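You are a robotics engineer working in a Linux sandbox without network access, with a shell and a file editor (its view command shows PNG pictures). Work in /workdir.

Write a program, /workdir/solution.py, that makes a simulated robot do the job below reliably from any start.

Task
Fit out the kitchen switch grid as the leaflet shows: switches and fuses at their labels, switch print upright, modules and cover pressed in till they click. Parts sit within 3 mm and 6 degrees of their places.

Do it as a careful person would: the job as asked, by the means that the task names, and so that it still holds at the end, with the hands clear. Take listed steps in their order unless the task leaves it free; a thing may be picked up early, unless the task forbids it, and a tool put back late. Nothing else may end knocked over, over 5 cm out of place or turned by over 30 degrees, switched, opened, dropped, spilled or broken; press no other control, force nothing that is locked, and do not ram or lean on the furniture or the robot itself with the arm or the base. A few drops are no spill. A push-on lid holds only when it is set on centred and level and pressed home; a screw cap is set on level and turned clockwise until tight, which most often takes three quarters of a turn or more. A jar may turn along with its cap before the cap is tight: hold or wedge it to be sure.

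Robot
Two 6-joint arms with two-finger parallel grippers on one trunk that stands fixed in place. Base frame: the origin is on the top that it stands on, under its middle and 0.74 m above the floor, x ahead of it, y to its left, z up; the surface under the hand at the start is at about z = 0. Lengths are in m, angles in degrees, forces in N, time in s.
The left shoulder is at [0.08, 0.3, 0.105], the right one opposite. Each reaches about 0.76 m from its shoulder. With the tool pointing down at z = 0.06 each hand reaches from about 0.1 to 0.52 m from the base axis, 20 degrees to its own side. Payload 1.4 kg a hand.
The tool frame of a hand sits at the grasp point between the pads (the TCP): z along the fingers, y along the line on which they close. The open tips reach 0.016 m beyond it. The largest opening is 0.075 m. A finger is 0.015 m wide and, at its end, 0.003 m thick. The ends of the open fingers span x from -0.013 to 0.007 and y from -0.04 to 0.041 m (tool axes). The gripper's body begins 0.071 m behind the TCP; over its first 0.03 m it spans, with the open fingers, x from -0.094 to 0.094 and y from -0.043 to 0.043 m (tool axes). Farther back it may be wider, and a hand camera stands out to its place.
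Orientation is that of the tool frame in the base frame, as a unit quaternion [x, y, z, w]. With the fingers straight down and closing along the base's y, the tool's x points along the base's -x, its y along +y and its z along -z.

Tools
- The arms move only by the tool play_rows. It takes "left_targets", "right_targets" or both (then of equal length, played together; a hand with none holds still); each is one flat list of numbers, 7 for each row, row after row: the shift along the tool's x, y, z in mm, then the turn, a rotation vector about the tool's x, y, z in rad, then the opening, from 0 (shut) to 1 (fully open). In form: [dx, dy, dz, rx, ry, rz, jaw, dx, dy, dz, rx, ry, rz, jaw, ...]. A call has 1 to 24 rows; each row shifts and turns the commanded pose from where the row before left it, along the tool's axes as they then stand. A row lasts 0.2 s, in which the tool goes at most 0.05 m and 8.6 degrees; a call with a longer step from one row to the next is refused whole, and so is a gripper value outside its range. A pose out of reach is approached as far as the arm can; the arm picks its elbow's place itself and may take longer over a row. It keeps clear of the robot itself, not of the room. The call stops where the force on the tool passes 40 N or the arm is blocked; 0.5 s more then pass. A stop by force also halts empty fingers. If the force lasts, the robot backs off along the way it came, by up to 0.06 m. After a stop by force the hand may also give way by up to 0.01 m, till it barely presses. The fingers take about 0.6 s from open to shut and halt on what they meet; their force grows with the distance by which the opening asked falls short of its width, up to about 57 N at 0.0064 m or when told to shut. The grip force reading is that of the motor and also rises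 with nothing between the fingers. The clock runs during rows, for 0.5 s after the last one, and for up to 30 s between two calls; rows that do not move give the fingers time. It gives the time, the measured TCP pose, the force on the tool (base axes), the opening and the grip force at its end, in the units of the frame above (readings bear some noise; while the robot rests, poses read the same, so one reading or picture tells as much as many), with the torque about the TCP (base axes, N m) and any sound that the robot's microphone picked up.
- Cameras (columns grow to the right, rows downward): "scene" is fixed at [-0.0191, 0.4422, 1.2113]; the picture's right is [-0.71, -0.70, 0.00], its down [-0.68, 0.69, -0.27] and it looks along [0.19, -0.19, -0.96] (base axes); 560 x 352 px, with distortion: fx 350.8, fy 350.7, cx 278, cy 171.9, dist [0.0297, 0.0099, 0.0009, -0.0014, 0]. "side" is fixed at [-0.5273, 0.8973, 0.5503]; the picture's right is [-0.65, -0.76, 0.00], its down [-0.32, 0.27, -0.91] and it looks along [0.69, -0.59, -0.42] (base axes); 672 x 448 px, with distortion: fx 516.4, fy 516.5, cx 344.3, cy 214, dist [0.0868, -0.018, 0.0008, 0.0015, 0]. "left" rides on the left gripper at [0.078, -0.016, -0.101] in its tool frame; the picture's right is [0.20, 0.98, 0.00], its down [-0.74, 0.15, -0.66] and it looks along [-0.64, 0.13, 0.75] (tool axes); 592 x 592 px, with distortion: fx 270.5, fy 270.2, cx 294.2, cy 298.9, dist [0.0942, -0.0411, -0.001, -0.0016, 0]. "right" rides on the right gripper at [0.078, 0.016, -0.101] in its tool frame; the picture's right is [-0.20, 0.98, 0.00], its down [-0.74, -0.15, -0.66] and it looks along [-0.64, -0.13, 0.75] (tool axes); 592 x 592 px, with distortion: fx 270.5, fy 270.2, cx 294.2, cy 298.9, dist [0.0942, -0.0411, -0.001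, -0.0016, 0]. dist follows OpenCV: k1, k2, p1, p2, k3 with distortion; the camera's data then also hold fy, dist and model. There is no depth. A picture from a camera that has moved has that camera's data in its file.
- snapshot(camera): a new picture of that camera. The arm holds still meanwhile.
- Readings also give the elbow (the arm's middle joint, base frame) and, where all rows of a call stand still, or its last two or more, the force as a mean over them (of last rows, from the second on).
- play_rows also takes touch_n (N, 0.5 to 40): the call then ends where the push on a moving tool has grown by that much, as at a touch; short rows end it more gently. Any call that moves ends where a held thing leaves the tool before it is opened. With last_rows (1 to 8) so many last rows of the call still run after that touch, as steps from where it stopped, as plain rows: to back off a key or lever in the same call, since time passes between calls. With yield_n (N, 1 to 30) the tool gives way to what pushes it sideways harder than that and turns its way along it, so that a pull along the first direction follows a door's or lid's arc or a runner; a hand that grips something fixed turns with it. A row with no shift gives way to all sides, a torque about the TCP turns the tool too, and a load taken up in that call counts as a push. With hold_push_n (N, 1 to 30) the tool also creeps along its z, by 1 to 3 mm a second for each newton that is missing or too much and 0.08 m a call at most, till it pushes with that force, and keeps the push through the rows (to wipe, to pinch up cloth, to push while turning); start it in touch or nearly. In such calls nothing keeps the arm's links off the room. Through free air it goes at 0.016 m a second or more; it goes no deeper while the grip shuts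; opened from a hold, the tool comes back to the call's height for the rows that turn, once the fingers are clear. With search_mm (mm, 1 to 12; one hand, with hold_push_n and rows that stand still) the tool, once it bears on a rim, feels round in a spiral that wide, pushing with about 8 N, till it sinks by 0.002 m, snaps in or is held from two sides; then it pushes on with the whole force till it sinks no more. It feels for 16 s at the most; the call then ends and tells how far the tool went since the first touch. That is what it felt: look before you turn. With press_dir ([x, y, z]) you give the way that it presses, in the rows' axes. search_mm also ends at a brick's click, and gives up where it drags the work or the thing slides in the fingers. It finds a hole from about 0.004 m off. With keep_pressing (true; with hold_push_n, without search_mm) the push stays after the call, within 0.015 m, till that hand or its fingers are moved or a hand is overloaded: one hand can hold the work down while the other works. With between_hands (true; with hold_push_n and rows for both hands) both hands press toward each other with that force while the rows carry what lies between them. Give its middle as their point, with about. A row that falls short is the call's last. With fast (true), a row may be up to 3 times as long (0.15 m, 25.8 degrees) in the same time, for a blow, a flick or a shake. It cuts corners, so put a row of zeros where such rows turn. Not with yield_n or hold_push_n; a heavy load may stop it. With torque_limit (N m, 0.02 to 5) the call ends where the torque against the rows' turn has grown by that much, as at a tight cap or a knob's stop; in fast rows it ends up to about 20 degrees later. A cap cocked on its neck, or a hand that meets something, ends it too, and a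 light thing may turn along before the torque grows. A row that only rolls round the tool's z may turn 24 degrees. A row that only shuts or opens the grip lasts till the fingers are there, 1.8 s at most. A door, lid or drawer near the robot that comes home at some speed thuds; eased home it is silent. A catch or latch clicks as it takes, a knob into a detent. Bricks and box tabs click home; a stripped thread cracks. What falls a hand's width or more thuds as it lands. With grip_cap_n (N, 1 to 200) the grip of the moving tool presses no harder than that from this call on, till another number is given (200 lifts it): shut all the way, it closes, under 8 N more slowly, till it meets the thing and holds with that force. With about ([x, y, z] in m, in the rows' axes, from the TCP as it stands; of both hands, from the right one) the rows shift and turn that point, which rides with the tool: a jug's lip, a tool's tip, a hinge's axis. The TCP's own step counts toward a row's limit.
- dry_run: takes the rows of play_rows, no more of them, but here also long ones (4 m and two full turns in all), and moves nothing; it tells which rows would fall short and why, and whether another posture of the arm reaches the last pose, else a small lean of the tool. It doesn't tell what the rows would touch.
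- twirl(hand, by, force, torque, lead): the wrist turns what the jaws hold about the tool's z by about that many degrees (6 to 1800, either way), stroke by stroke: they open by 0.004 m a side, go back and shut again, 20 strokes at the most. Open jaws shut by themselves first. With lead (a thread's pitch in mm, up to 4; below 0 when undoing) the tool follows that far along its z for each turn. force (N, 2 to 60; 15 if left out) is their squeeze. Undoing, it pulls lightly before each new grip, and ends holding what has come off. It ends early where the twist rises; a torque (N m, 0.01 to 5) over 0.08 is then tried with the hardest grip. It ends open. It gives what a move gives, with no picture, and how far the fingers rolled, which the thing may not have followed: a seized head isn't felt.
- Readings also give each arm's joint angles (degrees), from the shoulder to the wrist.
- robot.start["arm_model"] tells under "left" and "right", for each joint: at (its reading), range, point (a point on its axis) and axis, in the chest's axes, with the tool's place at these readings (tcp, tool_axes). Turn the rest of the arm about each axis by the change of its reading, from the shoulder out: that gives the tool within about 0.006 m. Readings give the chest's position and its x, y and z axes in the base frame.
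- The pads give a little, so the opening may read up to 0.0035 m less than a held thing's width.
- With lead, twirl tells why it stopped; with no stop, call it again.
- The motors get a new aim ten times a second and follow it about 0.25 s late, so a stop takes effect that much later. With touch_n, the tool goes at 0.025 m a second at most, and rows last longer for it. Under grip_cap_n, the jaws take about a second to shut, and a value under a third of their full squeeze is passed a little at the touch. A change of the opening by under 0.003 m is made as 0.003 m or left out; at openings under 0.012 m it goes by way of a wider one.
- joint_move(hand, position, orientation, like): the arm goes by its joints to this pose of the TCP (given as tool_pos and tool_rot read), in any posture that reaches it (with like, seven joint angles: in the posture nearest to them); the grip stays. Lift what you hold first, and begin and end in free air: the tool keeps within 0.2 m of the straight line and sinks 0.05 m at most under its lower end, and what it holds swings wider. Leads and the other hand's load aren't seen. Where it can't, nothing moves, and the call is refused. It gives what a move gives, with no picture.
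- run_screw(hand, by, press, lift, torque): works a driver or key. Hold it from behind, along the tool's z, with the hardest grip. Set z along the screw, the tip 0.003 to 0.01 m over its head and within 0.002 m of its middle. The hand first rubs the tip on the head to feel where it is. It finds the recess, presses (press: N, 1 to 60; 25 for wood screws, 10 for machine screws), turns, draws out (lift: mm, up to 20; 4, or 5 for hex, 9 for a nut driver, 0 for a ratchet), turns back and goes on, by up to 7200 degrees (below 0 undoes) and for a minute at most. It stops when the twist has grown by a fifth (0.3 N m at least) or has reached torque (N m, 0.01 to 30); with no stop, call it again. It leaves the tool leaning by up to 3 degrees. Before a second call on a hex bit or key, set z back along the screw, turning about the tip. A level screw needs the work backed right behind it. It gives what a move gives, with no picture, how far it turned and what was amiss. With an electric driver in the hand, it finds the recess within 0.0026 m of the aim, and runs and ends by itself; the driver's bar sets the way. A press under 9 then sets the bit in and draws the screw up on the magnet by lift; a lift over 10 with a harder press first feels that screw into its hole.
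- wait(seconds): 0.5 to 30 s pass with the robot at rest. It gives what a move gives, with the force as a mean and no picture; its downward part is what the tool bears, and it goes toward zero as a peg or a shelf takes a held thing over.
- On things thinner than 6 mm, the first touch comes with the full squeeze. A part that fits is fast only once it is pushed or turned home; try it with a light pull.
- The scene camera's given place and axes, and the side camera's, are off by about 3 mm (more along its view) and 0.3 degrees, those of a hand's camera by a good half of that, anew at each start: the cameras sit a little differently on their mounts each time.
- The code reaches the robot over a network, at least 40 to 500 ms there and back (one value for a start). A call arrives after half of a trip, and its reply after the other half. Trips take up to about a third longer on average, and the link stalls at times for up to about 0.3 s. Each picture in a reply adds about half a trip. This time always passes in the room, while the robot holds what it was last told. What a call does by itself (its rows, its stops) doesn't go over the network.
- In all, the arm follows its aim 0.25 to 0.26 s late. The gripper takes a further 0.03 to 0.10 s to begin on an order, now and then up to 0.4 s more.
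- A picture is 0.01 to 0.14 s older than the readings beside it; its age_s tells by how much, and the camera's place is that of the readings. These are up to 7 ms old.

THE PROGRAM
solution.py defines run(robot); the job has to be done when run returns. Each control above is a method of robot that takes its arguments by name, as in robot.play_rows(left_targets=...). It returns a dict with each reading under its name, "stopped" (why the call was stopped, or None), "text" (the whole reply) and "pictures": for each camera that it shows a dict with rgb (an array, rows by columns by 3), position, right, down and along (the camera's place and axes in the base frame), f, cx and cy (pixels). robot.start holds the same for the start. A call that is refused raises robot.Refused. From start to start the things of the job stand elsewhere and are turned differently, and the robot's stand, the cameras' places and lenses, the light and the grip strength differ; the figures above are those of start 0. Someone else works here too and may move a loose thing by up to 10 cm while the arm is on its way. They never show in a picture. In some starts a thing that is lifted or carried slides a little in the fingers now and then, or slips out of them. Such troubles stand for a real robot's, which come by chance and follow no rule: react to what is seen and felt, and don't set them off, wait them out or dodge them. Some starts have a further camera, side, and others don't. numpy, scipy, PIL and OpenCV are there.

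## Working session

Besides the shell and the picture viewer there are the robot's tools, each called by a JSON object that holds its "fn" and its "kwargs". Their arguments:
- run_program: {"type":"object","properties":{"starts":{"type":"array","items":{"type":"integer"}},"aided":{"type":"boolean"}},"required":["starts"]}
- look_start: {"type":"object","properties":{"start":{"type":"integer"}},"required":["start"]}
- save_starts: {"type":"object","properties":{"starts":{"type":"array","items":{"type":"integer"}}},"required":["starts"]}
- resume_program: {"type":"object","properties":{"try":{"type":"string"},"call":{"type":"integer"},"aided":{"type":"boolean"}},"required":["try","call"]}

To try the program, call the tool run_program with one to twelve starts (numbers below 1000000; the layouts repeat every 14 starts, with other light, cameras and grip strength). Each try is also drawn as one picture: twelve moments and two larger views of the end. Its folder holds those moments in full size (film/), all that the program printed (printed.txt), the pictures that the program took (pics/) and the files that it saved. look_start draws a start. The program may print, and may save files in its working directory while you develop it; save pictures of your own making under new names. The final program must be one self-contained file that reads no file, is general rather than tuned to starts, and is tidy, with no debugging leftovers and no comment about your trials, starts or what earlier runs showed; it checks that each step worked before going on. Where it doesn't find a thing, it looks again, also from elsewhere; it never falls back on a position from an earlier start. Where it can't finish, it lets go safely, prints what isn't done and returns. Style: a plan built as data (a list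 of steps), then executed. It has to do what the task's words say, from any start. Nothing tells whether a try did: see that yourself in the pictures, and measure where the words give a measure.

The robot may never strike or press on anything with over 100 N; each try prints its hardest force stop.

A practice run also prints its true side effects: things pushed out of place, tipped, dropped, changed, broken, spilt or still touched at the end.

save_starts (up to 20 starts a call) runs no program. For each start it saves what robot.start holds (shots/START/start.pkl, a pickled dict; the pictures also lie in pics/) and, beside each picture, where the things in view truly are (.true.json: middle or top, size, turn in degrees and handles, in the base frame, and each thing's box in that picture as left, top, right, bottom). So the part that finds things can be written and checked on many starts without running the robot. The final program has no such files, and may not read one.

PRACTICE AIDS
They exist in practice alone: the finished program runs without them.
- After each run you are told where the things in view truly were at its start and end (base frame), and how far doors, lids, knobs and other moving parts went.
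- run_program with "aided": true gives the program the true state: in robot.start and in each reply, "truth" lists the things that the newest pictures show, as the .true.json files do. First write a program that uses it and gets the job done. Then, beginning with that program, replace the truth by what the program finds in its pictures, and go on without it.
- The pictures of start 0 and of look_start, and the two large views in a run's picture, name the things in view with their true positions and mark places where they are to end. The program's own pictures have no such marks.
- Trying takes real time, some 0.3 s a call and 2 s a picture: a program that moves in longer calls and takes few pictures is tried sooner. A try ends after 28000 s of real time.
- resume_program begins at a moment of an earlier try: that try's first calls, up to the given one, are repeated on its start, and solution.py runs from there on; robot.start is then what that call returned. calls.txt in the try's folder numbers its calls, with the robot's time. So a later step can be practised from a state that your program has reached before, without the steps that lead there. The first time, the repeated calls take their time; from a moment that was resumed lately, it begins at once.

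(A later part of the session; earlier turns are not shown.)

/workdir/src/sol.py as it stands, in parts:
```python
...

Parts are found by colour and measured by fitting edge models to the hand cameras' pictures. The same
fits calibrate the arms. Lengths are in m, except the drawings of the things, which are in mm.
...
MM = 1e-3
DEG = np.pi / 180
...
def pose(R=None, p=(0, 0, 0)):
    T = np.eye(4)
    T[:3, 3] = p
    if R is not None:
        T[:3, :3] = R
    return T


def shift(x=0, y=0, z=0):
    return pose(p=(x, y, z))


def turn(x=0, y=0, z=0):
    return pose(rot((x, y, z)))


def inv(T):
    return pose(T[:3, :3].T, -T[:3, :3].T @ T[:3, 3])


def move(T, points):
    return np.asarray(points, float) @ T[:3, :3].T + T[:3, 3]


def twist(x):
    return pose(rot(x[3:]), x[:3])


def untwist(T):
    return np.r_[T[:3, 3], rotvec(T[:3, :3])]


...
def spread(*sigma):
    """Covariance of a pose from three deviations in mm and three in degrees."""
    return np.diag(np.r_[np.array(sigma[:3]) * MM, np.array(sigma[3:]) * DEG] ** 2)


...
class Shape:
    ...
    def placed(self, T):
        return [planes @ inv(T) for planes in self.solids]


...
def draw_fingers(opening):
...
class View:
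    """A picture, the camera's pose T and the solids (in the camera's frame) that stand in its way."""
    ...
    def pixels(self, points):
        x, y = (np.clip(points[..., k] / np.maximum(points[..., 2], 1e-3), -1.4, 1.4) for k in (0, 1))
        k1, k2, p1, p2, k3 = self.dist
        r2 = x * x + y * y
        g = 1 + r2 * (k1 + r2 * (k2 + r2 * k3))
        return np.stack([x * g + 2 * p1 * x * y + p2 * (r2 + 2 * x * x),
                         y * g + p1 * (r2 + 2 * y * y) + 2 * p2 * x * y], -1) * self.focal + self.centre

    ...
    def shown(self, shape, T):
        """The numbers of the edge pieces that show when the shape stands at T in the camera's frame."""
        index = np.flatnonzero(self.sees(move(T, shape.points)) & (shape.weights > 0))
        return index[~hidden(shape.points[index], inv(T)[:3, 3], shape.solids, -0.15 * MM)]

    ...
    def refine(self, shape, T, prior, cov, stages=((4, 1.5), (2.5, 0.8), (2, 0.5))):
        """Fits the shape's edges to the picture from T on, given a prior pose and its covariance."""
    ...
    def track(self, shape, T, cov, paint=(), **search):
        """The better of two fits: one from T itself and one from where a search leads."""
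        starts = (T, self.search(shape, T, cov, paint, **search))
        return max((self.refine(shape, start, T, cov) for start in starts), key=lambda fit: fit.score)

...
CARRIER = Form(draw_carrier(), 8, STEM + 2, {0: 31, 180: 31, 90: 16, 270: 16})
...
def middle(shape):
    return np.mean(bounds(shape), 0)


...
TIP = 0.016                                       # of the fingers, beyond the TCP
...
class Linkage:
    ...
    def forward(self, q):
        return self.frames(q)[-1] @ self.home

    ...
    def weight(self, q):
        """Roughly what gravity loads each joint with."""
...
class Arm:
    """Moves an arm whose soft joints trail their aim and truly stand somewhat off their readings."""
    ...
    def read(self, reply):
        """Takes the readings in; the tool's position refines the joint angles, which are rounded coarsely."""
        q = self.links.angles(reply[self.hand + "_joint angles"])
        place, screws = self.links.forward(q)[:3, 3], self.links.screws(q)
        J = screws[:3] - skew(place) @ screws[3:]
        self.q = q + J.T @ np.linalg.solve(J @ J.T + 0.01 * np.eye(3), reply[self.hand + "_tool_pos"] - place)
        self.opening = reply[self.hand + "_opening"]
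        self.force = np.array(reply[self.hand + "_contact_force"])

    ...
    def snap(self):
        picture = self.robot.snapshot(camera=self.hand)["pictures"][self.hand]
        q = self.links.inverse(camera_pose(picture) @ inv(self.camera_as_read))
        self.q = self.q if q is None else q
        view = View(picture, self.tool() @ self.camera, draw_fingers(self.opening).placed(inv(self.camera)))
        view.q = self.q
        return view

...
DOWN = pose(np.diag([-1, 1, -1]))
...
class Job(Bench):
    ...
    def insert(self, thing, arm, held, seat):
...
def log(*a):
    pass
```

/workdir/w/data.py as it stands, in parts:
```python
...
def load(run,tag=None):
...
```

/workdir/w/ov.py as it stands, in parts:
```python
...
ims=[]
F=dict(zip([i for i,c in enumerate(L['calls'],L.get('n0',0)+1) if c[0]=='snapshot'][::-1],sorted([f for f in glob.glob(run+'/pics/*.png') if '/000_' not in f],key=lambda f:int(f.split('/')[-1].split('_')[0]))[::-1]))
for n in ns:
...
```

View /workdir/w/a.png

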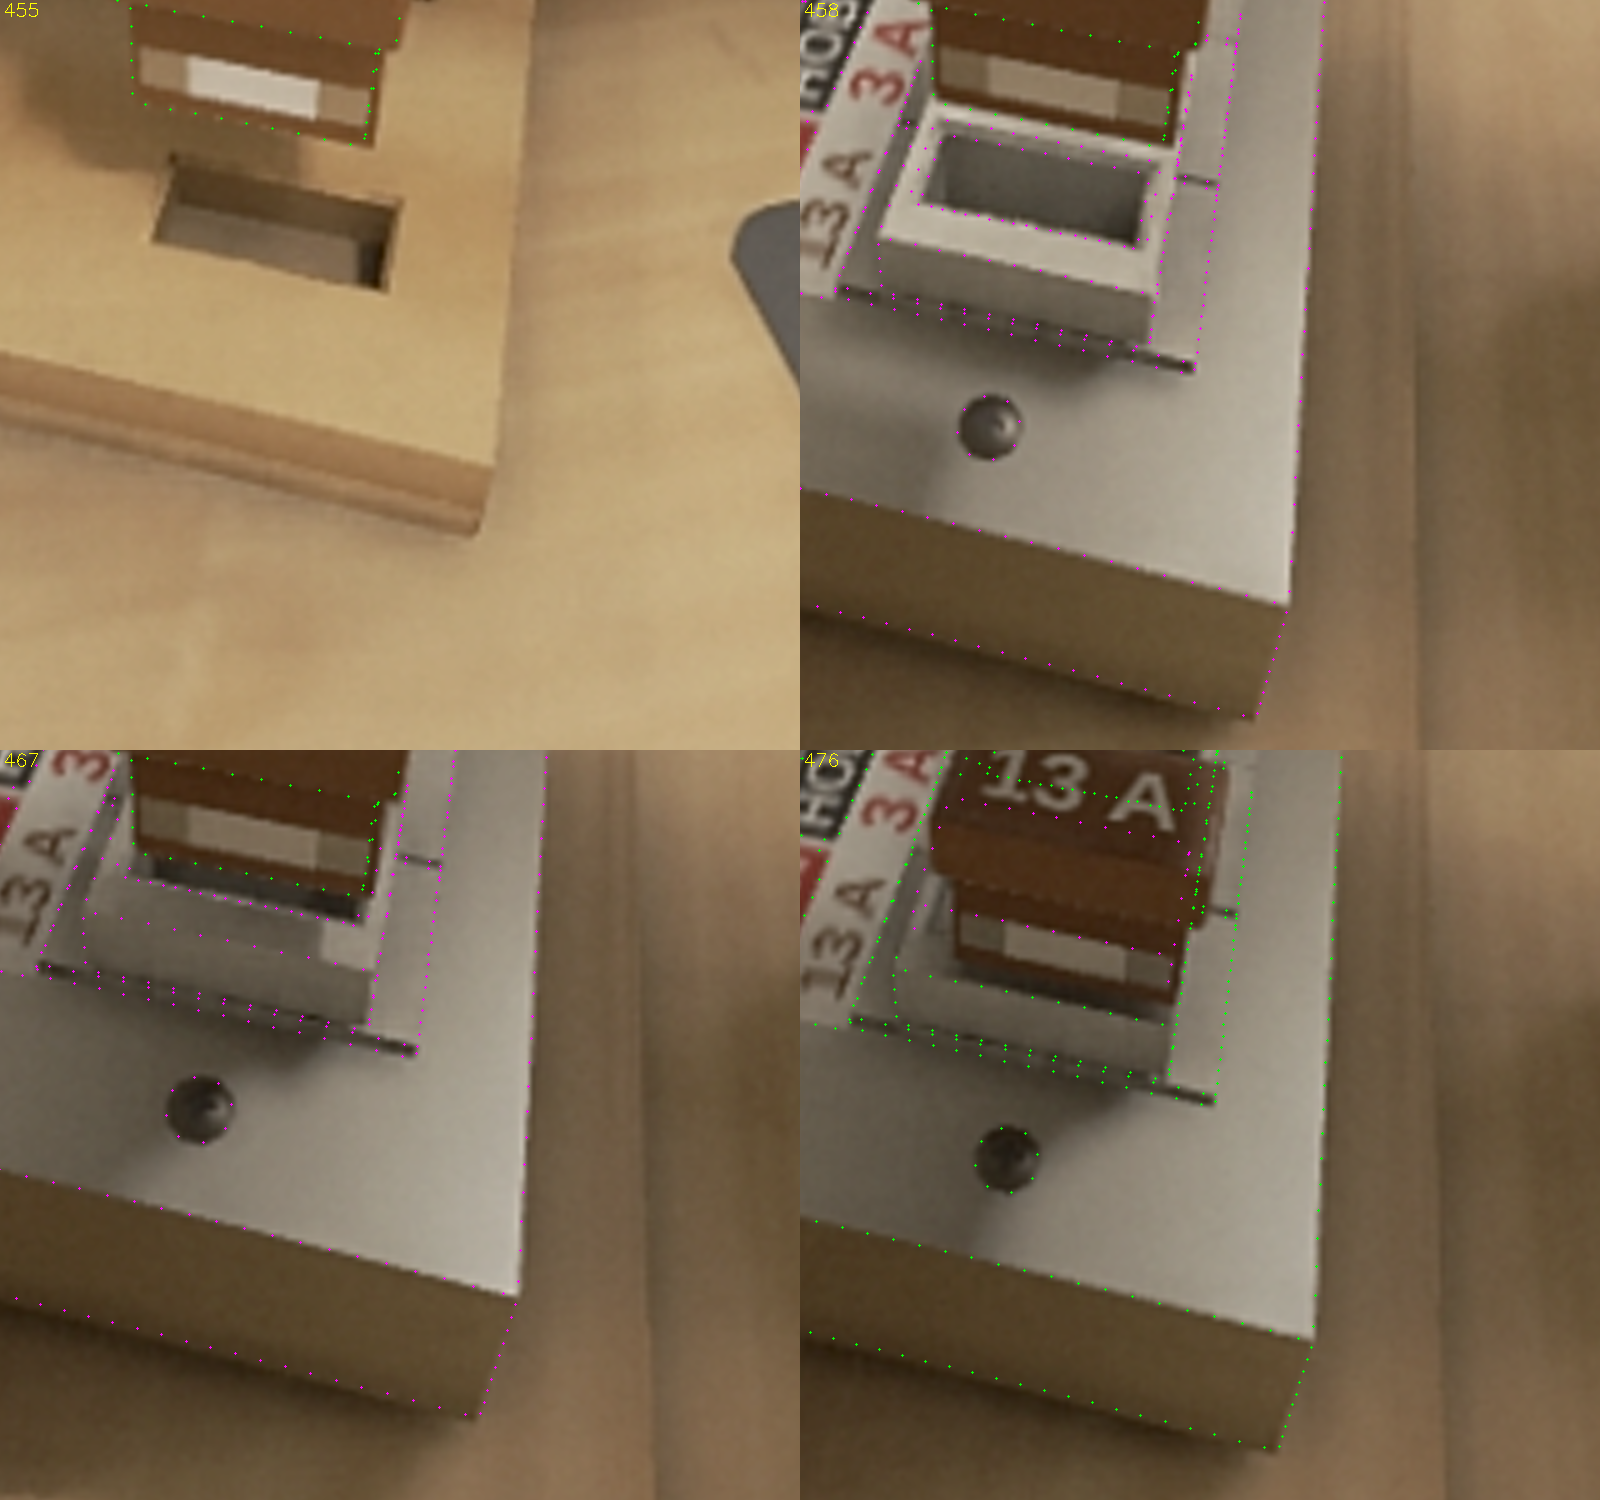

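```bash
cd /workdir; cat > w/t21.py <<'E'
import sys,pickle,glob; sys.path.insert(0,'/workdir/src')
from sol import *
from scipy.optimize import least_squares
np.set_printoptions(precision=2,suppress=True,linewidth=200)
L=pickle.load(open(glob.glob('/workdir/runs/010*')[0]+'/log.pkl','rb'))
class R: start=L['start']
arm=Arm(R,'left'); K=arm.links
qs=[]
for c in L['calls']:
    if isinstance(c[2],dict) and 'left_joint angles' in c[2]: arm.read(c[2])
    qs.append(arm.q)
qs=np.array(qs)
def play(w):
    s=np.zeros(6); out=[s]
    for a,b in zip(qs,qs[1:]): s=np.clip(s+(b-a)/w,-1,1); out.append(s)
    return np.array(out)
P=play(0.3*DEG)
Gt=shift(.265,.300,.044)@turn(z=-90*DEG)
truth=[(0.404,0.425,0,-103),(0.126,0.485,0,-70),(0.313,0.568,0,-93),(0.239,0.651,0,-51),(0.109,0.542,0,-113),(0.317,0.462,0,-87),(0.119,0.2,0,-62),(0.156,0.06,0,-78),(0.09,0.076,0,-81),
(0.137,-0.158,.008,155),(0.12,-0.086,.008,155),(0.179,-0.178,.008,155),(0.096,-0.139,.008,155)]
D=[]
for t in L['tracks']:
    if t.get('hand')!='left' or not t.get('ok'): continue
    W=t['cam']@t['T']
    if t['grid']: D.append((t,'g',Gt))
    else:
        b=min(truth,key=lambda x:np.hypot(x[0]-W[0,3],x[1]-W[1,3]))
        if np.hypot(b[0]-W[0,3],b[1]-W[1,3])<.025:
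            Wt=shift(*b[:3])@turn(z=b[3]*DEG)
            if (inv(Wt)@W)[0,0]<0: Wt=Wt@turn(z=np.pi)
            D.append((t,'c' if b[2] else 'p',Wt))
mount=D[-1][0]['mount']
def res(x,use,show=False):
    out=[]
    for t,kind,W in D:
        if kind=='c' and not show: continue
        q=t['q']; w=K.weight(q)
        dq=x[:6]*DEG+x[6:12]*DEG*w*use[0]+x[12:18]*DEG*P[t['n']-1]*use[1]+x[18:24]*DEG*np.tanh(w/0.02)*use[2]
        C=K.forward(q+dq)@mount@twist(x[24:30]*(MM,MM,MM,DEG,DEG,DEG)*use[3])
        if kind=='g':
            W=W@twist(np.r_[x[30:32]*MM,0,0,0,x[32]*DEG]); e=untwist(inv(W)@C@t['T'])/(MM,MM,MM,DEG,DEG,DEG); out+=list(e/(.5,.5,.5,.15,.15,.15))
        else:
            ray=t['T'][:3,3]/np.linalg.norm(t['T'][:3,3]); d=move(inv(C),W[:3,3])-t['T'][:3,3]; e=np.r_[d-ray*(d@ray),d@ray]/MM; out+=list(e/(1,1,1,4))
        if show and (kind!='g' or t['n']<17): print(t['n'],kind,e,'q',(q/DEG).round(0),'w',w)
    return np.r_[out,x[:6]/5,x[6:12]/3,x[12:24]/2,x[24:27]/1.5,x[27:30]/.3,x[30:33]/.5]
for use in ((0,0,0,0),(1,0,0,0),(1,1,0,0),(1,0,1,0),(1,1,1,0),(1,1,1,1)):
    r=least_squares(res,np.zeros(33),args=(use,),loss='soft_l1'); x=r.x
    print(use,round(r.cost,1),'off',x[:6],'sag',x[6:12],'play',x[12:18],'sign',x[18:24],'mount',x[24:30],x[30:])
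res(x,use,True)
E
python w/t21.py
```

```text
(0, 0, 0, 0) 714.0 off [ 1.21 -2.07  2.11 -2.17 -1.81  0.31] sag [ 0.  0. -0. -0. -0.  0.] play [-0.  0.  0.  0.  0.  0.] sign [-0. -0. -0. -0. -0. -0.] mount [ 0. -0.  0. -0.  0.  0.] [-0.26  0.39  0.24]
(1, 0, 0, 0) 446.1 off [ 1.35 -2.33  4.64 -2.27 -2.05  0.37] sag [ 0.    0.13 -0.51 -1.97 -1.59 -2.63] play [ 0. -0. -0. -0. -0.  0.] sign [ 0. -0.  0.  0.  0. -0.] mount [ 0.  0.  0. -0. -0.  0.] [-1.15  1.67  0.45]
(1, 1, 0, 0) 429.4 off [ 1.5  -2.34  5.11 -2.27 -2.06  0.4 ] sag [ 0.    0.13 -0.6  -1.9  -1.68 -2.72] play [-0.1  -0.01  0.    0.02 -0.09 -0.02] sign [ 0.  0. -0. -0.  0. -0.] mount [ 0. -0. -0. -0.  0.  0.] [-1.68  1.59  0.62]
(1, 0, 1, 0) 430.5 off [ 1.4  -2.12  4.23 -2.27 -2.01  0.33] sag [ 0.    0.13 -0.53 -2.98 -2.4  -0.62] play [-0. -0.  0. -0. -0. -0.] sign [ 0.   -0.32  0.53  0.14  0.29 -0.07] mount [ 0. -0.  0. -0.  0.  0.] [-1.59  1.31  0.47]
(1, 1, 1, 0) 414.9 off [ 1.52 -2.13  4.6  -2.27 -2.02  0.36] sag [-0.    0.13 -0.6  -2.9  -2.42 -0.53] play [-0.1  -0.01  0.    0.02 -0.09 -0.02] sign [ 0.   -0.32  0.56  0.13  0.27 -0.07] mount [ 0. -0.  0.  0.  0.  0.] [-2.02  1.24  0.59]
(1, 1, 1, 1) 254.5 off [ 1.37 -1.52 -0.1  -2.43 -1.94  0.66] sag [ 0.    0.11  0.33 -1.56 -0.3  -0.55] play [-0.11  0.    0.01  0.   -0.06 -0.02] sign [ 0.   -0.23 -0.02  0.11  0.13 -0.04] mount [ 1.4  -1.26 -1.9   0.29  0.13 -0.01] [-1.94  4.01  0.83]
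5 g [-0.14  0.23  0.22 -0.26  0.18  0.1 ] q [ -1.  -2.  17. -15.  -0.   0.] w [ 0.    4.66  4.9  -0.17  0.   -0.  ]
7 g [-0.15 -0.55  0.87 -0.49  0.03 -0.02] q [-15.   4.  11. -13.   2.  -0.] w [ 0.    5.4   4.85 -0.22 -0.02  0.01]
9 g [ 0.07 -0.15 -0.11 -0.25 -0.06  0.03] q [  6.  -1.  15. -12.   2.  42.] w [ 0.    4.83  4.93 -0.15  0.2   0.02]
11 g [ 0.34  0.06 -0.85 -0.08 -0.16  0.05] q [ 15.  -7.  21. -12.   2.  83.] w [0.   4.15 5.15 0.07 0.31 0.01]
14 g [ 0.45  0.4   0.21 -0.07  0.11 -0.09] q [ -9.  -1.  16. -12.   2. -43.] w [ 0.    4.79  4.94 -0.14 -0.25 -0.  ]
16 g [-0.17  0.05 -0.62  0.03  0.08 -0.08] q [-17.  -8.  21. -12.   1. -85.] w [ 0.    4.08  5.16  0.08 -0.35 -0.01]
19 p [ 0.14 -3.95 -2.02 -5.72] q [ 18.  23. -13. -19.   2.   0.] w [ 0.    8.34  5.19  0.13 -0.02  0.01]
21 p [ 3.36 -2.9  -0.97 -2.94] q [ 24.  30. -11. -18.   3.  52.] w [ 0.    9.04  4.99 -0.06  0.24  0.01]
45 p [2.56 1.71 0.76 0.5 ] q [ 69.  -4.  18. -12.   2.   0.] w [ 0.    4.26  4.86 -0.22 -0.02  0.01]
47 p [0.57 1.85 0.53 0.7 ] q [ 75.  -6.  32. -24.   3.  34.] w [ 0.    3.9   4.79 -0.17  0.16  0.02]
76 p [ 1.72 -2.35 -1.26 -3.68] q [ 46.  23. -14. -19.   2.  -0.] w [ 0.    8.39  5.19  0.14 -0.02  0.01]
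78 p [ 1.17 -1.34 -0.43 -1.51] q [ 49.  32. -15. -16.   2.  36.] w [ 0.    9.22  4.93 -0.13  0.18  0.01]
114 p [ 1.55 -2.34 -1.28 -3.13] q [ 61.  28. -22. -17.   2.  -0.] w [ 0.    9.02  5.18  0.16 -0.02  0.01]
117 p [-0.42 -1.88 -0.53 -1.7 ] q [  56.   27.   -7.  -18.    1. -109.] w [ 0.    8.95  5.29  0.24 -0.33 -0.01]
119 p [-0.04 -1.85 -0.54 -0.71] q [  55.   25.   -4.  -19.    1. -108.] w [ 0.    8.67  5.25  0.22 -0.33 -0.01]
150 p [2.85 2.5  1.07 1.41] q [ 76.   5.   9. -13.   3.  -0.] w [ 0.    5.62  4.87 -0.21 -0.03  0.02]
152 p [3.71 1.27 0.38 2.14] q [ 75.   6.  20. -24.   2.  -8.] w [ 0.    5.57  4.74 -0.22 -0.07  0.01]
182 p [ 0.38 -1.71 -0.7  -1.02] q [ 30.  18.  -7. -10.   2.  -0.] w [ 0.    7.39  4.88 -0.19 -0.02  0.01]
184 p [-1.42  0.37  0.06 -0.58] q [  24.    6.   19.  -24.    2. -112.] w [ 0.    6.11  5.22  0.25 -0.33 -0.01]
243 p [-8.26 -4.41 -1.68 -0.22] q [-68.   8.   5. -12.   2.  -1.] w [ 0.    6.03  4.86 -0.21 -0.02  0.01]
245 p [-7.99 -3.42 -1.03  1.6 ] q [-69.   9.  16. -24.   2. -10.] w [ 0.    6.    4.78 -0.2  -0.07  0.01]
363 p [-8.4  -4.02 -1.52  0.59] q [-82.   2.  13. -13.   2.  -1.] w [ 0.    5.07  4.85 -0.22 -0.03  0.01]
365 p [-8.21 -4.73 -1.29  1.2 ] q [-82.   2.  24. -24.   2.   0.] w [ 0.    5.    4.74 -0.22 -0.02  0.01]
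395 p [-5.34 -4.7  -2.47 -0.04] q [-57. -16.  27. -10.   2.  -0.] w [ 0.    2.66  4.85 -0.22 -0.03  0.01]
443 c [-9.56 -8.9  -4.01 -0.57] q [-85.  39. -41.  -9.   2.  -1.] w [ 0.   10.15  5.06  0.19 -0.02  0.01]
445 c [ -0.81 -15.02  -4.86  -5.09] q [-84.  42. -36. -11.  11.  58.] w [ 0.   10.65  5.16  0.12  0.17  0.01]
479 c [ -9.01 -11.31  -7.03  -3.77] q [-76.  44. -49. -18.   1.  -1.] w [ 0.   11.01  5.33  0.53 -0.02  0.01]
481 c [  0.94 -13.02  -5.59  -9.33] q [-81.  44. -36. -24.  26.  51.] w [ 0.   11.16  5.51  0.47 -0.03  0.01]
483 c [  0.04 -14.46  -5.82 -10.95] q [-80.  43. -34. -25.  26.  51.] w [ 0.   11.06  5.5   0.44 -0.03  0.02]
522 c [-9.7  -7.26 -3.77 -0.21] q [-81.  28. -23. -16.   2.  -0.] w [ 0.    8.99  5.2   0.19 -0.02  0.01]
524 c [ -2.38 -13.86  -4.03  -3.42] q [-76.  35. -23. -12.   3.  51.] w [ 0.    9.72  5.03 -0.04  0.23  0.01]
552 c [-10.18 -10.29  -5.74  -4.05] q [-81.  34. -32. -25.   2.  -0.] w [ 0.   10.09  5.49  0.52 -0.02  0.01]
554 c [ -0.92 -14.73  -5.59  -7.48] q [-83.  44. -38. -16.  19.  55.] w [ 0.   10.95  5.32  0.29  0.07  0.01]
556 c [ -1.1  -15.18  -6.1   -7.31] q [-82.  42. -35. -17.  19.  55.] w [ 0.   10.79  5.32  0.28  0.06  0.02]
```

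```bash
cd /workdir; cat > w/t22.py <<'E'
exec(open('/workdir/w/t21.py').read().split('def res(')[0])
GR=dict(off=(6,5*DEG),sag=(6,3*DEG),play=(6,1*DEG),sign=(6,1*DEG),mountp=(3,2*MM),mountr=(3,.3*DEG),gain=(6,.03),basep=(3,5*MM),baser=(2,1*DEG),link=(18,2*MM),axis=(18,.5*DEG),sin=(6,1*DEG),cos=(6,1*DEG),sin2=(6,1*DEG),cos2=(6,1*DEG),grid=(3,1))
W8={id(t):K.weight(t['q']) for t,_,_ in D}
def unpack(x,use):
    p={k:np.zeros(n) for k,(n,s) in GR.items()}; i=0
    for k in use: n,s=GR[k]; p[k]=x[i:i+n]*s; i+=n
    return p
def res(x,use,show=False):
    p=unpack(x,use); out=[]
    for t,kind,W in D:
        q=t['q']; w=W8[id(t)]
        dq=p['off']+p['sag']*w+p['play']*P[t['n']-1]+p['sign']*np.tanh(w/0.02)+p['gain']*q+p['sin']*np.sin(q)+p['cos']*np.cos(q)+p['sin2']*np.sin(2*q)+p['cos2']*np.cos(2*q)
        T=shift(*K.base)@twist(np.r_[p['basep'],p['baser'],0])@shift(*-K.base)
        for a,pt,an,l,r in zip(AXES,K.points,q+dq,p['link'].reshape(6,3),p['axis'].reshape(6,3)):
            R=rot(a*an)@rot(r) if r.any() else rot(a*an); T=T@pose(R,pt-R@pt+R@l)
        C=T@K.home@mount@twist(np.r_[p['mountp'],p['mountr']])
        if kind=='g':
            W=W@twist(np.r_[p['grid'][:2]*.5*MM,0,0,0,p['grid'][2]*.4*DEG]); e=untwist(inv(W)@C@t['T'])/(MM,MM,MM,DEG,DEG,DEG); out+=list(e/(.5,.5,.5,.15,.15,.15))
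        else:
            ray=t['T'][:3,3]/np.linalg.norm(t['T'][:3,3]); d=move(inv(C),W[:3,3])-t['T'][:3,3]; e=np.r_[d-ray*(d@ray),d@ray]/MM; out+=list(e/(.7,.7,.7,6))
        if show and (kind!='g' or t['n']<17): print(t['n'],kind,e,'q',(q/DEG).round(0))
    return np.r_[out,x]
D=[d for i,d in enumerate(D) if d[1]!='g' or d[0]['n']<17 or i%2]
def fit(use,show=False):
    use=use.split(); n=sum(GR[k][0] for k in use); r=least_squares(res,np.zeros(n),args=(use,),loss='soft_l1',max_nfev=15); p=unpack(r.x,use)
    print(round(r.cost,1),*[f"{k} {p[k]/(MM if k in ('mountp','basep','link') else DEG if k not in ('gain','grid') else .01 if k=='gain' else 1)}" for k in use])
    if show: res(r.x,use,True)
for u in sys.argv[1:]: fit('grid off sag mountp mountr '+u.replace('+',' ').replace('!',''),'!' in u)
E
time python w/t22.py "" gain basep baser basep+baser link axis sin+cos sin2+cos2
```

```text
420.2 grid [ 1.44  2.32 -0.28] off [ 0.53 -3.02 -2.36 -2.75 -1.88  0.58] sag [-0.    0.3   0.96 -1.55  0.03 -1.08] mountp [ 1.37  0.11 -3.33] mountr [ 0.22 -0.03 -0.1 ]
205.7 grid [ 0.6   5.69 -0.08] off [ 0.74 -0.96 -0.11 -2.31 -1.98  0.41] sag [-0.   -0.07  0.37  0.64  1.3   0.63] mountp [ 1.69 -1.13 -3.53] mountr [0.68 0.13 0.03] gain [ 1.43  4.03  0.41  1.72  1.77 -0.21]
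158.6 grid [-1.75 -1.13 -0.61] off [ 0.39 -1.69 -1.12 -1.69 -1.97  0.58] sag [-0.    0.16  0.34 -0.46  0.02 -1.57] mountp [ 1.61 -0.27 -3.54] mountr [ 0.27  0.07 -0.02] basep [-5.93  2.56 -5.42]
358.1 grid [1.2  2.23 0.46] off [ 0.95 -0.71 -2.26 -2.68 -2.16  0.45] sag [-0.    0.15  0.82 -1.32  0.42 -0.97] mountp [ 1.45 -1.61 -2.84] mountr [ 0.06  0.03 -0.05] baser [ 0.35 -1.25]
119.9 grid [ 0.35 -0.59  0.  ] off [ 0.74 -0.56 -1.24 -1.72 -2.29  0.47] sag [ 0.    0.09  0.31 -0.26  0.34 -1.74] mountp [ 1.73 -2.38 -2.16] mountr [0.21 0.12 0.02] basep [-5.64  1.68 -3.29] baser [ 0.38 -0.61]
398.3 grid [ 1.15  2.01 -0.18] off [ 0.29 -2.1  -2.7  -3.   -1.9   0.88] sag [-0.    0.23  0.93 -1.37  0.43 -1.01] mountp [ 0.81  0.   -1.57] mountr [ 0.35  0.02 -0.03] link [-0.01  0.6  -1.63  0.02  0.6   1.88 -0.9   0.6  -0.23 -1.    0.6  -0.69 -1.   -1.21  1.17 -1.16  0.59  1.17]
367.1 grid [0.89 6.17 0.12] off [ 0.33 -2.22 -2.   -2.32 -1.88 -0.16] sag [ 0.    0.23  0.78 -0.88  0.45  0.92] mountp [ 1.52 -0.32 -2.82] mountr [ 0.04  0.03 -0.06] axis [-0.27  0.02  0.    0.67 -0.02  0.26 -0.43 -0.02  0.2   0.01 -0.02  0.18 -0.02 -0.44  0.19 -0.07  0.37 -0.  ]
194.6 grid [0.56 5.06 0.01] off [ 0.67 -0.44  2.48 -1.96 -2.3   0.34] sag [-0.    0.24 -0.2   0.7   1.11  0.9 ] mountp [ 1.65 -2.12 -2.45] mountr [0.61 0.14 0.04] sin [ 1.02 -0.21  0.36  0.74  0.89 -0.26] cos [ 0.07 -2.21 -0.   -0.1   0.34  0.43]
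227.0 grid [ 1.01  3.28 -0.31] off [ 0.42 -0.96  2.4  -1.27 -2.19  0.55] sag [-0.    0.14 -0.25  0.98  1.09 -1.76] mountp [ 1.75 -2.49 -2.63] mountr [0.61 0.14 0.03] sin2 [ 0.9   0.65  0.62  0.94  0.6  -0.74] cos2 [ 0.26 -1.35  0.19 -0.5   0.23  0.09]
real	0m40.878s
user	0m48.788s
sys	0m0.048s
```

```bash
cd /workdir; time python w/t22.py basep+baser+gain basep+baser+link basep+baser+axis basep+baser+play basep+baser+sign basep+baser+sin+cos 'basep+baser+play+link!' | cut -c1-420
```

```text
118.5 grid [ 0.32 -0.31  0.06] off [ 0.75 -0.78 -0.85 -1.76 -2.29  0.46] sag [-0.    0.1   0.26 -0.09  0.46 -0.06] mountp [ 1.75 -2.33 -2.21] mountr [0.26 0.12 0.02] basep [-5.12  1.6  -2.81] baser [ 0.38 -0.54] gain [ 0.15  0.12  0.16  0.31  0.15 -0.07]
117.6 grid [ 0.5  -0.57 -0.05] off [ 0.79 -0.91 -0.61 -1.64 -2.22  0.42] sag [ 0.    0.12  0.23 -0.13  0.34 -1.8 ] mountp [ 0.91 -1.14 -0.88] mountr [0.19 0.08 0.01] basep [-5.7   1.76 -2.92] baser [ 0.33 -0.67] link [ 0.31 -0.18 -0.41 -0.01 -0.18  0.22  1.24 -0.18  0.22  0.03 -0.18  0.08  0.03  0.03 -0.04 -2.01  0.57 -0.04]
117.3 grid [ 0.31 -0.59  0.05] off [ 0.89 -0.72 -1.33 -1.63 -1.55  0.33] sag [-0.    0.09  0.34 -0.25  0.42 -1.62] mountp [ 1.74 -2.68 -1.78] mountr [ 0.04  0.05 -0.03] basep [-5.68  1.72 -2.84] baser [ 0.35 -0.62] axis [ 0.03  0.21  0.01  0.04 -0.01 -0.13 -0.55 -0.01  0.09 -0.28 -0.02 -0.22 -0.01 -0.13  0.1   0.05  0.19  0.  ]
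89.9 grid [ 0.1  -1.56  0.32] off [ 0.73 -0.39 -1.44 -1.54 -2.29  0.61] sag [ 0.    0.07  0.31 -0.18  0.39 -1.86] mountp [ 1.87 -2.68 -1.8 ] mountr [0.21 0.14 0.03] basep [-6.28  1.89 -3.63] baser [ 0.38 -0.65] play [-0.15  0.01  0.01 -0.02 -0.05 -0.04]
117.8 grid [ 0.41 -0.71 -0.04] off [ 0.73 -0.59 -0.94 -1.81 -2.3   0.46] sag [ 0.    0.09  0.28 -0.45  0.55 -0.29] mountp [ 1.72 -2.41 -2.16] mountr [0.25 0.13 0.03] basep [-5.65  1.7  -2.85] baser [ 0.39 -0.58] sign [ 0.   -0.02 -0.04  0.05 -0.03 -0.06]
114.7 grid [ 0.54 -0.22 -0.13] off [ 0.82  0.28 -0.09 -1.41 -2.74  0.46] sag [ 0.    0.12  0.09 -0.09  0.35 -0.42] mountp [ 1.66 -2.37 -2.02] mountr [0.26 0.12 0.02] basep [-5.14  1.68 -2.79] baser [ 0.35 -0.41] sin [ 0.15 -0.09  0.13  0.16  0.17 -0.06] cos [-0.16 -1.36  0.11 -0.32  0.49  0.07]
88.4 grid [ 0.19 -1.61  0.28] off [ 0.75 -0.68 -0.89 -1.48 -2.25  0.59] sag [-0.    0.09  0.24 -0.08  0.38 -1.91] mountp [ 0.97 -1.22 -0.77] mountr [0.2  0.11 0.03] basep [-6.3   1.93 -3.44] baser [ 0.35 -0.68] play [-0.15  0.01  0.01 -0.02 -0.05 -0.04] link [ 0.36 -0.07 -0.46  0.01 -0.07  0.23  1.07 -0.07  0.21 -0.15 -0.07  0.17 -0.15 -0.08 -0.15 -1.98  0.63 -0.15]
5 g [-0.31 -0.02 -0.05 -0.05  0.25  0.12] q [ -1.  -2.  17. -15.  -0.   0.]
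7 g [-0.36 -0.45  0.16 -0.21  0.3   0.04] q [-15.   4.  11. -13.   2.  -0.]
9 g [ 0.34 -0.36 -0.17 -0.06  0.02 -0.03] q [  6.  -1.  15. -12.   2.  42.]
11 g [ 0.58 -0.06 -0.45 -0.01 -0.12 -0.  ] q [ 15.  -7.  21. -12.   2.  83.]
14 g [ 0.1   0.16 -0.16  0.03  0.14 -0.04] q [ -9.  -1.  16. -12.   2. -43.]
16 g [ 0.14 -0.13 -0.89 -0.03  0.12 -0.03] q [-17.  -8.  21. -12.   1. -85.]
19 p [ 0.1   0.36  0.18 -3.32] q [ 18.  23. -13. -19.   2.   0.]
21 p [ 0.04 -0.07 -0.02 -1.44] q [ 24.  30. -11. -18.   3.  52.]
45 p [-0.3  -0.07 -0.03 -0.73] q [ 69.  -4.  18. -12.   2.   0.]
47 p [ 0.04 -0.57 -0.16 -1.23] q [ 75.  -6.  32. -24.   3.  34.]
76 p [ 0.3  -0.1  -0.05 -2.54] q [ 46.  23. -14. -19.   2.  -0.]
78 p [-0.11 -0.4  -0.11 -1.24] q [ 49.  32. -15. -16.   2.  36.]
114 p [ 0.18 -1.14 -0.6  -3.26] q [ 61.  28. -22. -17.   2.  -0.]
117 p [-0.2  -0.71 -0.2  -2.02] q [  56.   27.   -7.  -18.    1. -109.]
119 p [-0.1  -0.59 -0.17 -1.14] q [  55.   25.   -4.  -19.    1. -108.]
150 p [ 0.53  0.3   0.13 -0.7 ] q [ 76.   5.   9. -13.   3.  -0.]
152 p [ 0.6  -0.63 -0.18 -0.53] q [ 75.   6.  20. -24.   2.  -8.]
182 p [-0.63  0.56  0.25 -0.22] q [ 30.  18.  -7. -10.   2.  -0.]
184 p [ 1.49 -0.08  0.02 -1.  ] q [  24.    6.   19.  -24.    2. -112.]
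243 p [-0.26  0.42  0.17 -2.42] q [-68.   8.   5. -12.   2.  -1.]
245 p [ 0.41  0.34  0.1  -1.17] q [-69.   9.  16. -24.   2. -10.]
363 p [ 0.41 -0.38 -0.15 -2.26] q [-82.   2.  13. -13.   2.  -1.]
365 p [ 0.67 -0.56 -0.15 -1.55] q [-82.   2.  24. -24.   2.   0.]
395 p [-0.   -0.25 -0.14 -0.29] q [-57. -16.  27. -10.   2.  -0.]
443 c [ 0.77 -0.49 -0.26 -4.92] q [-85.  39. -41.  -9.   2.  -1.]
445 c [ 0.4  -0.27 -0.11 -4.27] q [-84.  42. -36. -11.  11.  58.]
479 c [ 0.28 -0.1  -0.08 -5.95] q [-76.  44. -49. -18.   1.  -1.]
481 c [ 0.07  0.58  0.24 -5.3 ] q [-81.  44. -36. -24.  26.  51.]
483 c [-0.03 -0.48 -0.19 -6.34] q [-80.  43. -34. -25.  26.  51.]
522 c [-0.01  0.21  0.12 -3.86] q [-81.  28. -23. -16.   2.  -0.]
524 c [-0.09 -0.53 -0.15 -3.77] q [-76.  35. -23. -12.   3.  51.]
552 c [-0.64  0.32  0.27 -6.41] q [-81.  34. -32. -25.   2.  -0.]
554 c [-0.49 -0.4  -0.11 -4.99] q [-83.  44. -38. -16.  19.  55.]
556 c [-0.6  -0.53 -0.19 -4.61] q [-82.  42. -35. -17.  19.  55.]
real	0m43.978s
user	0m54.004s
sys	0m0.046s
```

```bash
cd /workdir; cat > w/lib.py <<'E'
import sys,pickle,glob,json; sys.path.insert(0,'/workdir/src')
from sol import *
import sol
np.set_printoptions(precision=2,suppress=True,linewidth=200)
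U=(MM,MM,MM,DEG,DEG,DEG)
class Run:
    def __init__(s,n):
        s.dir=glob.glob(f'/workdir/runs/{n:03d}_*')[0]; s.L=L=pickle.load(open(s.dir+'/log.pkl','rb')); s.n0=L.get('n0',0)
        s.F=dict(zip([i for i,c in enumerate(L['calls'],s.n0+1) if c[0]=='snapshot'][::-1],sorted([f for f in glob.glob(s.dir+'/pics/*.png') if '/000_' not in f],key=lambda f:int(f.split('/')[-1].split('_')[0]))[::-1]))
    def call(s,n): return s.L['calls'][n-1-s.n0]
    def tracks(s,n): return [t for t in s.L['tracks'] if t['n']==n]
    def view(s,n,T=None):
        c=s.call(n); cam=c[1]['camera']; p=dict(c[2]['pictures'][cam]); p['rgb']=cv2.imread(s.F[n])[...,::-1].copy()
        tr=s.tracks(n); v=View(p,T if T is not None else tr[-1]['cam'] if tr else None); v.n=n; v.hand=cam
        if cam!='scene':
            v.mount=[t['mount'] for t in s.L['tracks'] if t.get('hand')==cam][-1]
            v.opening=next(s.call(k)[2][cam+'_opening'] for k in range(n,0,-1) if cam+'_opening' in s.call(k)[2])
            v.blockers=draw_fingers(v.opening).placed(inv(v.mount))
        return v
def overlay(v,items,half=45,sc=5,at=None):
    """items: (shape,T); crop about the first item"""
    c=v.pixels(move(items[0][1],middle(items[0][0]))[None])[0] if at is None else np.array(at)
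    M=np.array([[sc,0,-(c[0]-half)*sc],[0,sc,-(c[1]-half)*sc]],float)
    im=cv2.warpAffine((255*(v.rgb[...,::-1]/255)**.8).astype(np.uint8),M,(int(2*half*sc),)*2,flags=cv2.INTER_CUBIC)
    for (sh,T),col in zip(items,[(0,255,0),(255,0,255),(255,255,0)]*9):
        for u in v.pixels(move(T,sh.points[v.shown(sh,T)]))@M[:,:2].T+M[:,2]: cv2.circle(im,tuple(int(round(a)) for a in u),1,col,-1)
    im=im[::-1,::-1].copy(); cv2.putText(im,str(v.n),(3,16),0,.6,(0,255,255),1); return im
def sheet(ims,cols,f='/workdir/w/a.png'):
    ims=ims+[ims[0]*0]*(-len(ims)%cols); cv2.imwrite(f,np.vstack([np.hstack(ims[k:k+cols]) for k in range(0,len(ims),cols)]))
E
cat > w/t23.py <<'E'
from lib import *
r=Run(10); ims=[]
import re
ns=[int(m) for m in re.findall(r'\[(\d+)\] in hand',open(r.dir+'/log.txt').read())]
for n in [n for n in ns if n>440]:
    v=r.view(n); t=r.tracks(n)[0]; T=t['T']; ray=T[:3,3]/np.linalg.norm(T[:3,3]); out=[]
    for d in np.arange(-10,4,1.5):
        T0=shift(*ray*d*MM)@T; f=v.refine(CARRIER.shape,T0,T0,spread(4,4,4,.7,3,.7)); out.append((f.score,(f.T[:3,3]-T[:3,3])@ray/MM,f.T))
    b=max(out,key=lambda o:o[0]); print(n,' '.join(f'{s:.2f}/{d:.1f}' for s,d,_ in out),'held',untwist(shift(z=-TIP)@v.mount@b[2]@shift(z=.022)@DOWN)/U)
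    if len(ims)<12: ims.append(overlay(v,[(CARRIER.shape,b[2])],45,4.4))
sheet(ims,4)
E
cd w; python t23.py
```

```text
455 0.50/-4.6 0.51/-4.2 0.50/-4.1 0.50/-3.8 0.51/-3.8 0.51/-3.4 0.51/-2.9 0.50/-2.7 0.49/1.2 0.49/1.9 held [ 2.41 -1.07 -1.85  0.12 11.69 -0.36]
458 0.62/-8.1 0.61/-8.5 0.61/-6.5 0.60/-2.6 0.61/-1.8 0.61/-1.9 0.62/-1.0 0.61/-1.2 0.66/1.4 0.67/1.6 held [-0.74 -1.06  4.29 -0.27 11.76  0.02]
467 0.58/-3.7 0.58/-3.3 0.58/-2.9 0.58/-2.6 0.57/-2.3 0.58/-1.9 0.58/-1.3 0.59/-0.8 0.63/1.2 0.64/1.5 held [-0.95 -1.18  4.56 -0.36 11.68  0.  ]
493 0.54/-4.6 0.59/-3.4 0.59/-3.3 0.59/-3.3 0.59/-3.1 0.59/-3.0 0.59/-2.9 0.59/-2.8 0.59/-2.7 0.56/-0.6 held [ 4.52 -1.05 -0.79  0.83 30.09 -0.61]
496 0.58/-3.6 0.59/-3.5 0.59/-3.2 0.60/-2.8 0.61/-2.4 0.63/-1.3 0.63/-0.6 0.63/-0.4 0.63/-0.3 0.62/-0.2 held [ 3.   -1.39  1.5   0.92 31.04 -0.73]
505 0.53/-7.3 0.51/-6.5 0.52/-3.9 0.52/-3.3 0.57/-0.9 0.57/-0.6 0.57/-0.5 0.57/-0.2 0.61/0.5 0.61/0.5 held [ 2.15  0.07  3.    0.72 31.18 -0.84]
510 0.55/-5.5 0.56/-5.4 0.56/-5.1 0.57/-4.6 0.56/-4.5 0.56/-4.4 0.56/-4.1 0.53/-3.2 0.57/0.3 0.57/0.7 held [ 1.77 -1.17  3.68  0.94 31.68 -0.92]
530 0.52/-4.1 0.53/-2.7 0.54/-2.2 0.54/-1.9 0.55/-1.5 0.55/-1.1 0.55/-0.5 0.59/1.1 0.59/1.5 0.58/1.9 held [-2.19  0.16  1.63  0.25 -2.27 -0.28]
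533 0.52/-13.5 0.51/-12.9 0.59/-2.8 0.61/-2.3 0.61/-2.0 0.63/-1.3 0.56/1.0 0.56/1.3 0.56/1.6 0.56/2.0 held [-1.81 -0.    1.43 -0.01  1.98 -0.01]
538 0.61/-5.2 0.62/-5.1 0.52/-2.1 0.53/-1.9 0.56/-0.8 0.55/-0.5 0.55/0.3 0.56/0.4 0.55/1.2 0.55/1.5 held [ 0.16 -1.01 -1.61  0.21  2.67 -0.19]
540 0.60/-5.3 0.54/-4.5 0.53/-2.6 0.53/-2.3 0.57/-0.7 0.56/-0.6 0.56/-0.3 0.56/0.0 0.55/0.5 0.55/0.8 held [ 0.34 -1.01 -1.84  0.35  2.83 -0.16]
563 0.60/-0.9 0.61/-0.6 0.62/-0.4 0.63/-0.3 0.63/-0.0 0.63/0.1 0.63/0.4 0.63/0.5 0.63/0.7 0.63/1.0 held [-1.23 -1.12  5.53  0.41 21.98 -0.43]
566 0.65/-3.4 0.65/-3.1 0.65/-2.9 0.66/-2.7 0.66/-2.5 0.66/-2.4 0.66/-2.1 0.70/0.1 0.71/0.2 0.71/0.3 held [-0.65 -1.16  4.8   0.53 21.55 -0.55]
575 0.59/-6.1 0.58/-6.0 0.61/-5.8 0.55/-2.6 0.54/-2.2 0.57/-0.3 0.60/0.9 0.60/1.3 0.60/2.0 0.60/2.6 held [ 2.16 -1.15 -1.05  0.41 17.71 -0.62]
```

View /workdir/w/a.png

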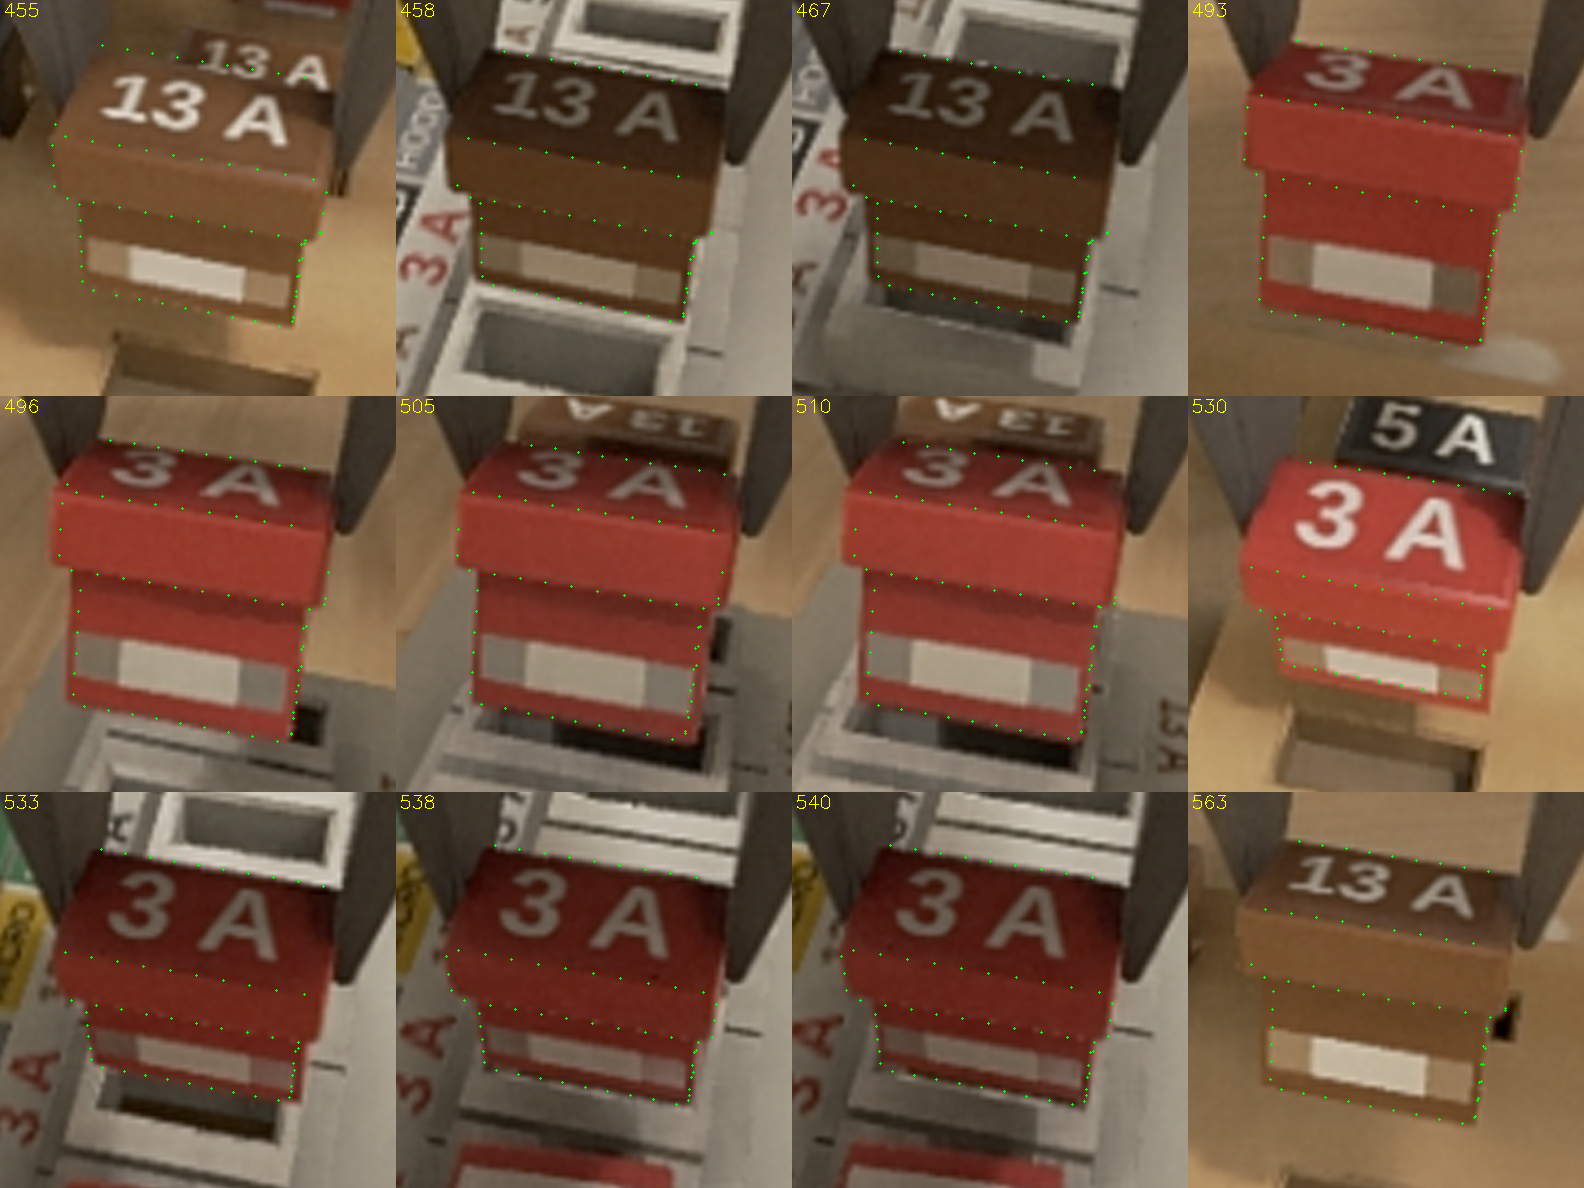

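```bash
cd /workdir/w; cat > t24.py <<'E'
from lib import *
r=Run(10); ims=[]
class R: start=r.L['start']
arm=Arm(R,'left')
for n in (5,9,19,21,47,27,53,455,530,443,445,476):
    v=r.view(n); v.blockers=[]; f=draw_fingers(v.opening); f.solids=[]
    fit=v.track(f,inv(arm.camera_as_read),spread(3,2,3,.1,.1,.1),blurs=(4,3,2,1.5,1,1))
    print(n,v.opening,round(fit.score,2),untwist(fit.T@arm.camera_as_read)/U,untwist(inv(v.mount)@arm.camera_as_read)/U, np.sqrt(np.diag(np.linalg.inv(fit.info[:3,:3]+np.eye(3))))/MM)
    if n in (19,47,27,530):
        for s in (1,-1): ims.append(overlay(v,[(f,inv(v.mount))],40,5,at=v.pixels(move(inv(v.mount),[(0,s*v.opening/2,0)]))[0]))
sheet(ims,4)
E
python t24.py
```

```text
5 0.075 0.72 [-0.45  1.9   5.99 -0.   -0.    0.05] [ 1.84 -3.32  5.06 -0.   -0.03  0.04] [0.13 0.06 0.3 ]
9 0.075 0.72 [-0.41  1.87  5.98  0.   -0.    0.06] [ 1.84 -3.32  5.06 -0.   -0.03  0.04] [0.13 0.06 0.3 ]
19 0.075 0.7 [-0.4   1.85  6.05  0.01 -0.01  0.04] [ 1.84 -3.32  5.06 -0.   -0.03  0.04] [0.13 0.06 0.3 ]
21 0.0449 0.59 [-0.37  1.92  5.9   0.   -0.01  0.05] [ 1.84 -3.32  5.06 -0.   -0.03  0.04] [0.24 0.08 0.49]
47 0.0449 0.74 [-0.36  1.9   6.21 -0.   -0.01  0.09] [ 1.84 -3.32  5.06 -0.   -0.03  0.04] [0.23 0.07 0.46]
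27 0.033 0.58 [-0.41  1.5   7.56  0.02 -0.    0.03] [ 1.84 -3.32  5.06 -0.   -0.03  0.04] [0.33 0.09 0.64]
53 0.033 0.68 [-0.39  1.88  6.25  0.01 -0.01  0.06] [ 1.84 -3.32  5.06 -0.   -0.03  0.04] [0.32 0.09 0.63]
455 0.0296 0.6 [-0.36  2.01  5.48 -0.01 -0.02  0.07] [ 1.84 -3.32  5.06 -0.   -0.03  0.04] [0.37 0.1  0.72]
530 0.0298 0.61 [-0.37  1.83  6.41  0.01 -0.02  0.06] [ 1.84 -3.32  5.06 -0.   -0.03  0.04] [0.38 0.1  0.75]
443 0.075 0.72 [-0.41  1.91  6.    0.   -0.    0.06] [ 1.84 -3.32  5.06 -0.   -0.03  0.04] [0.13 0.06 0.3 ]
445 0.042 0.67 [-0.36  1.94  6.04  0.   -0.02  0.07] [ 1.84 -3.32  5.06 -0.   -0.03  0.04] [0.25 0.07 0.49]
476 0.0386 0.75 [-0.39  2.    5.67  0.   -0.02  0.05] [ 1.84 -3.32  5.06 -0.   -0.03  0.04] [0.27 0.08 0.53]
```

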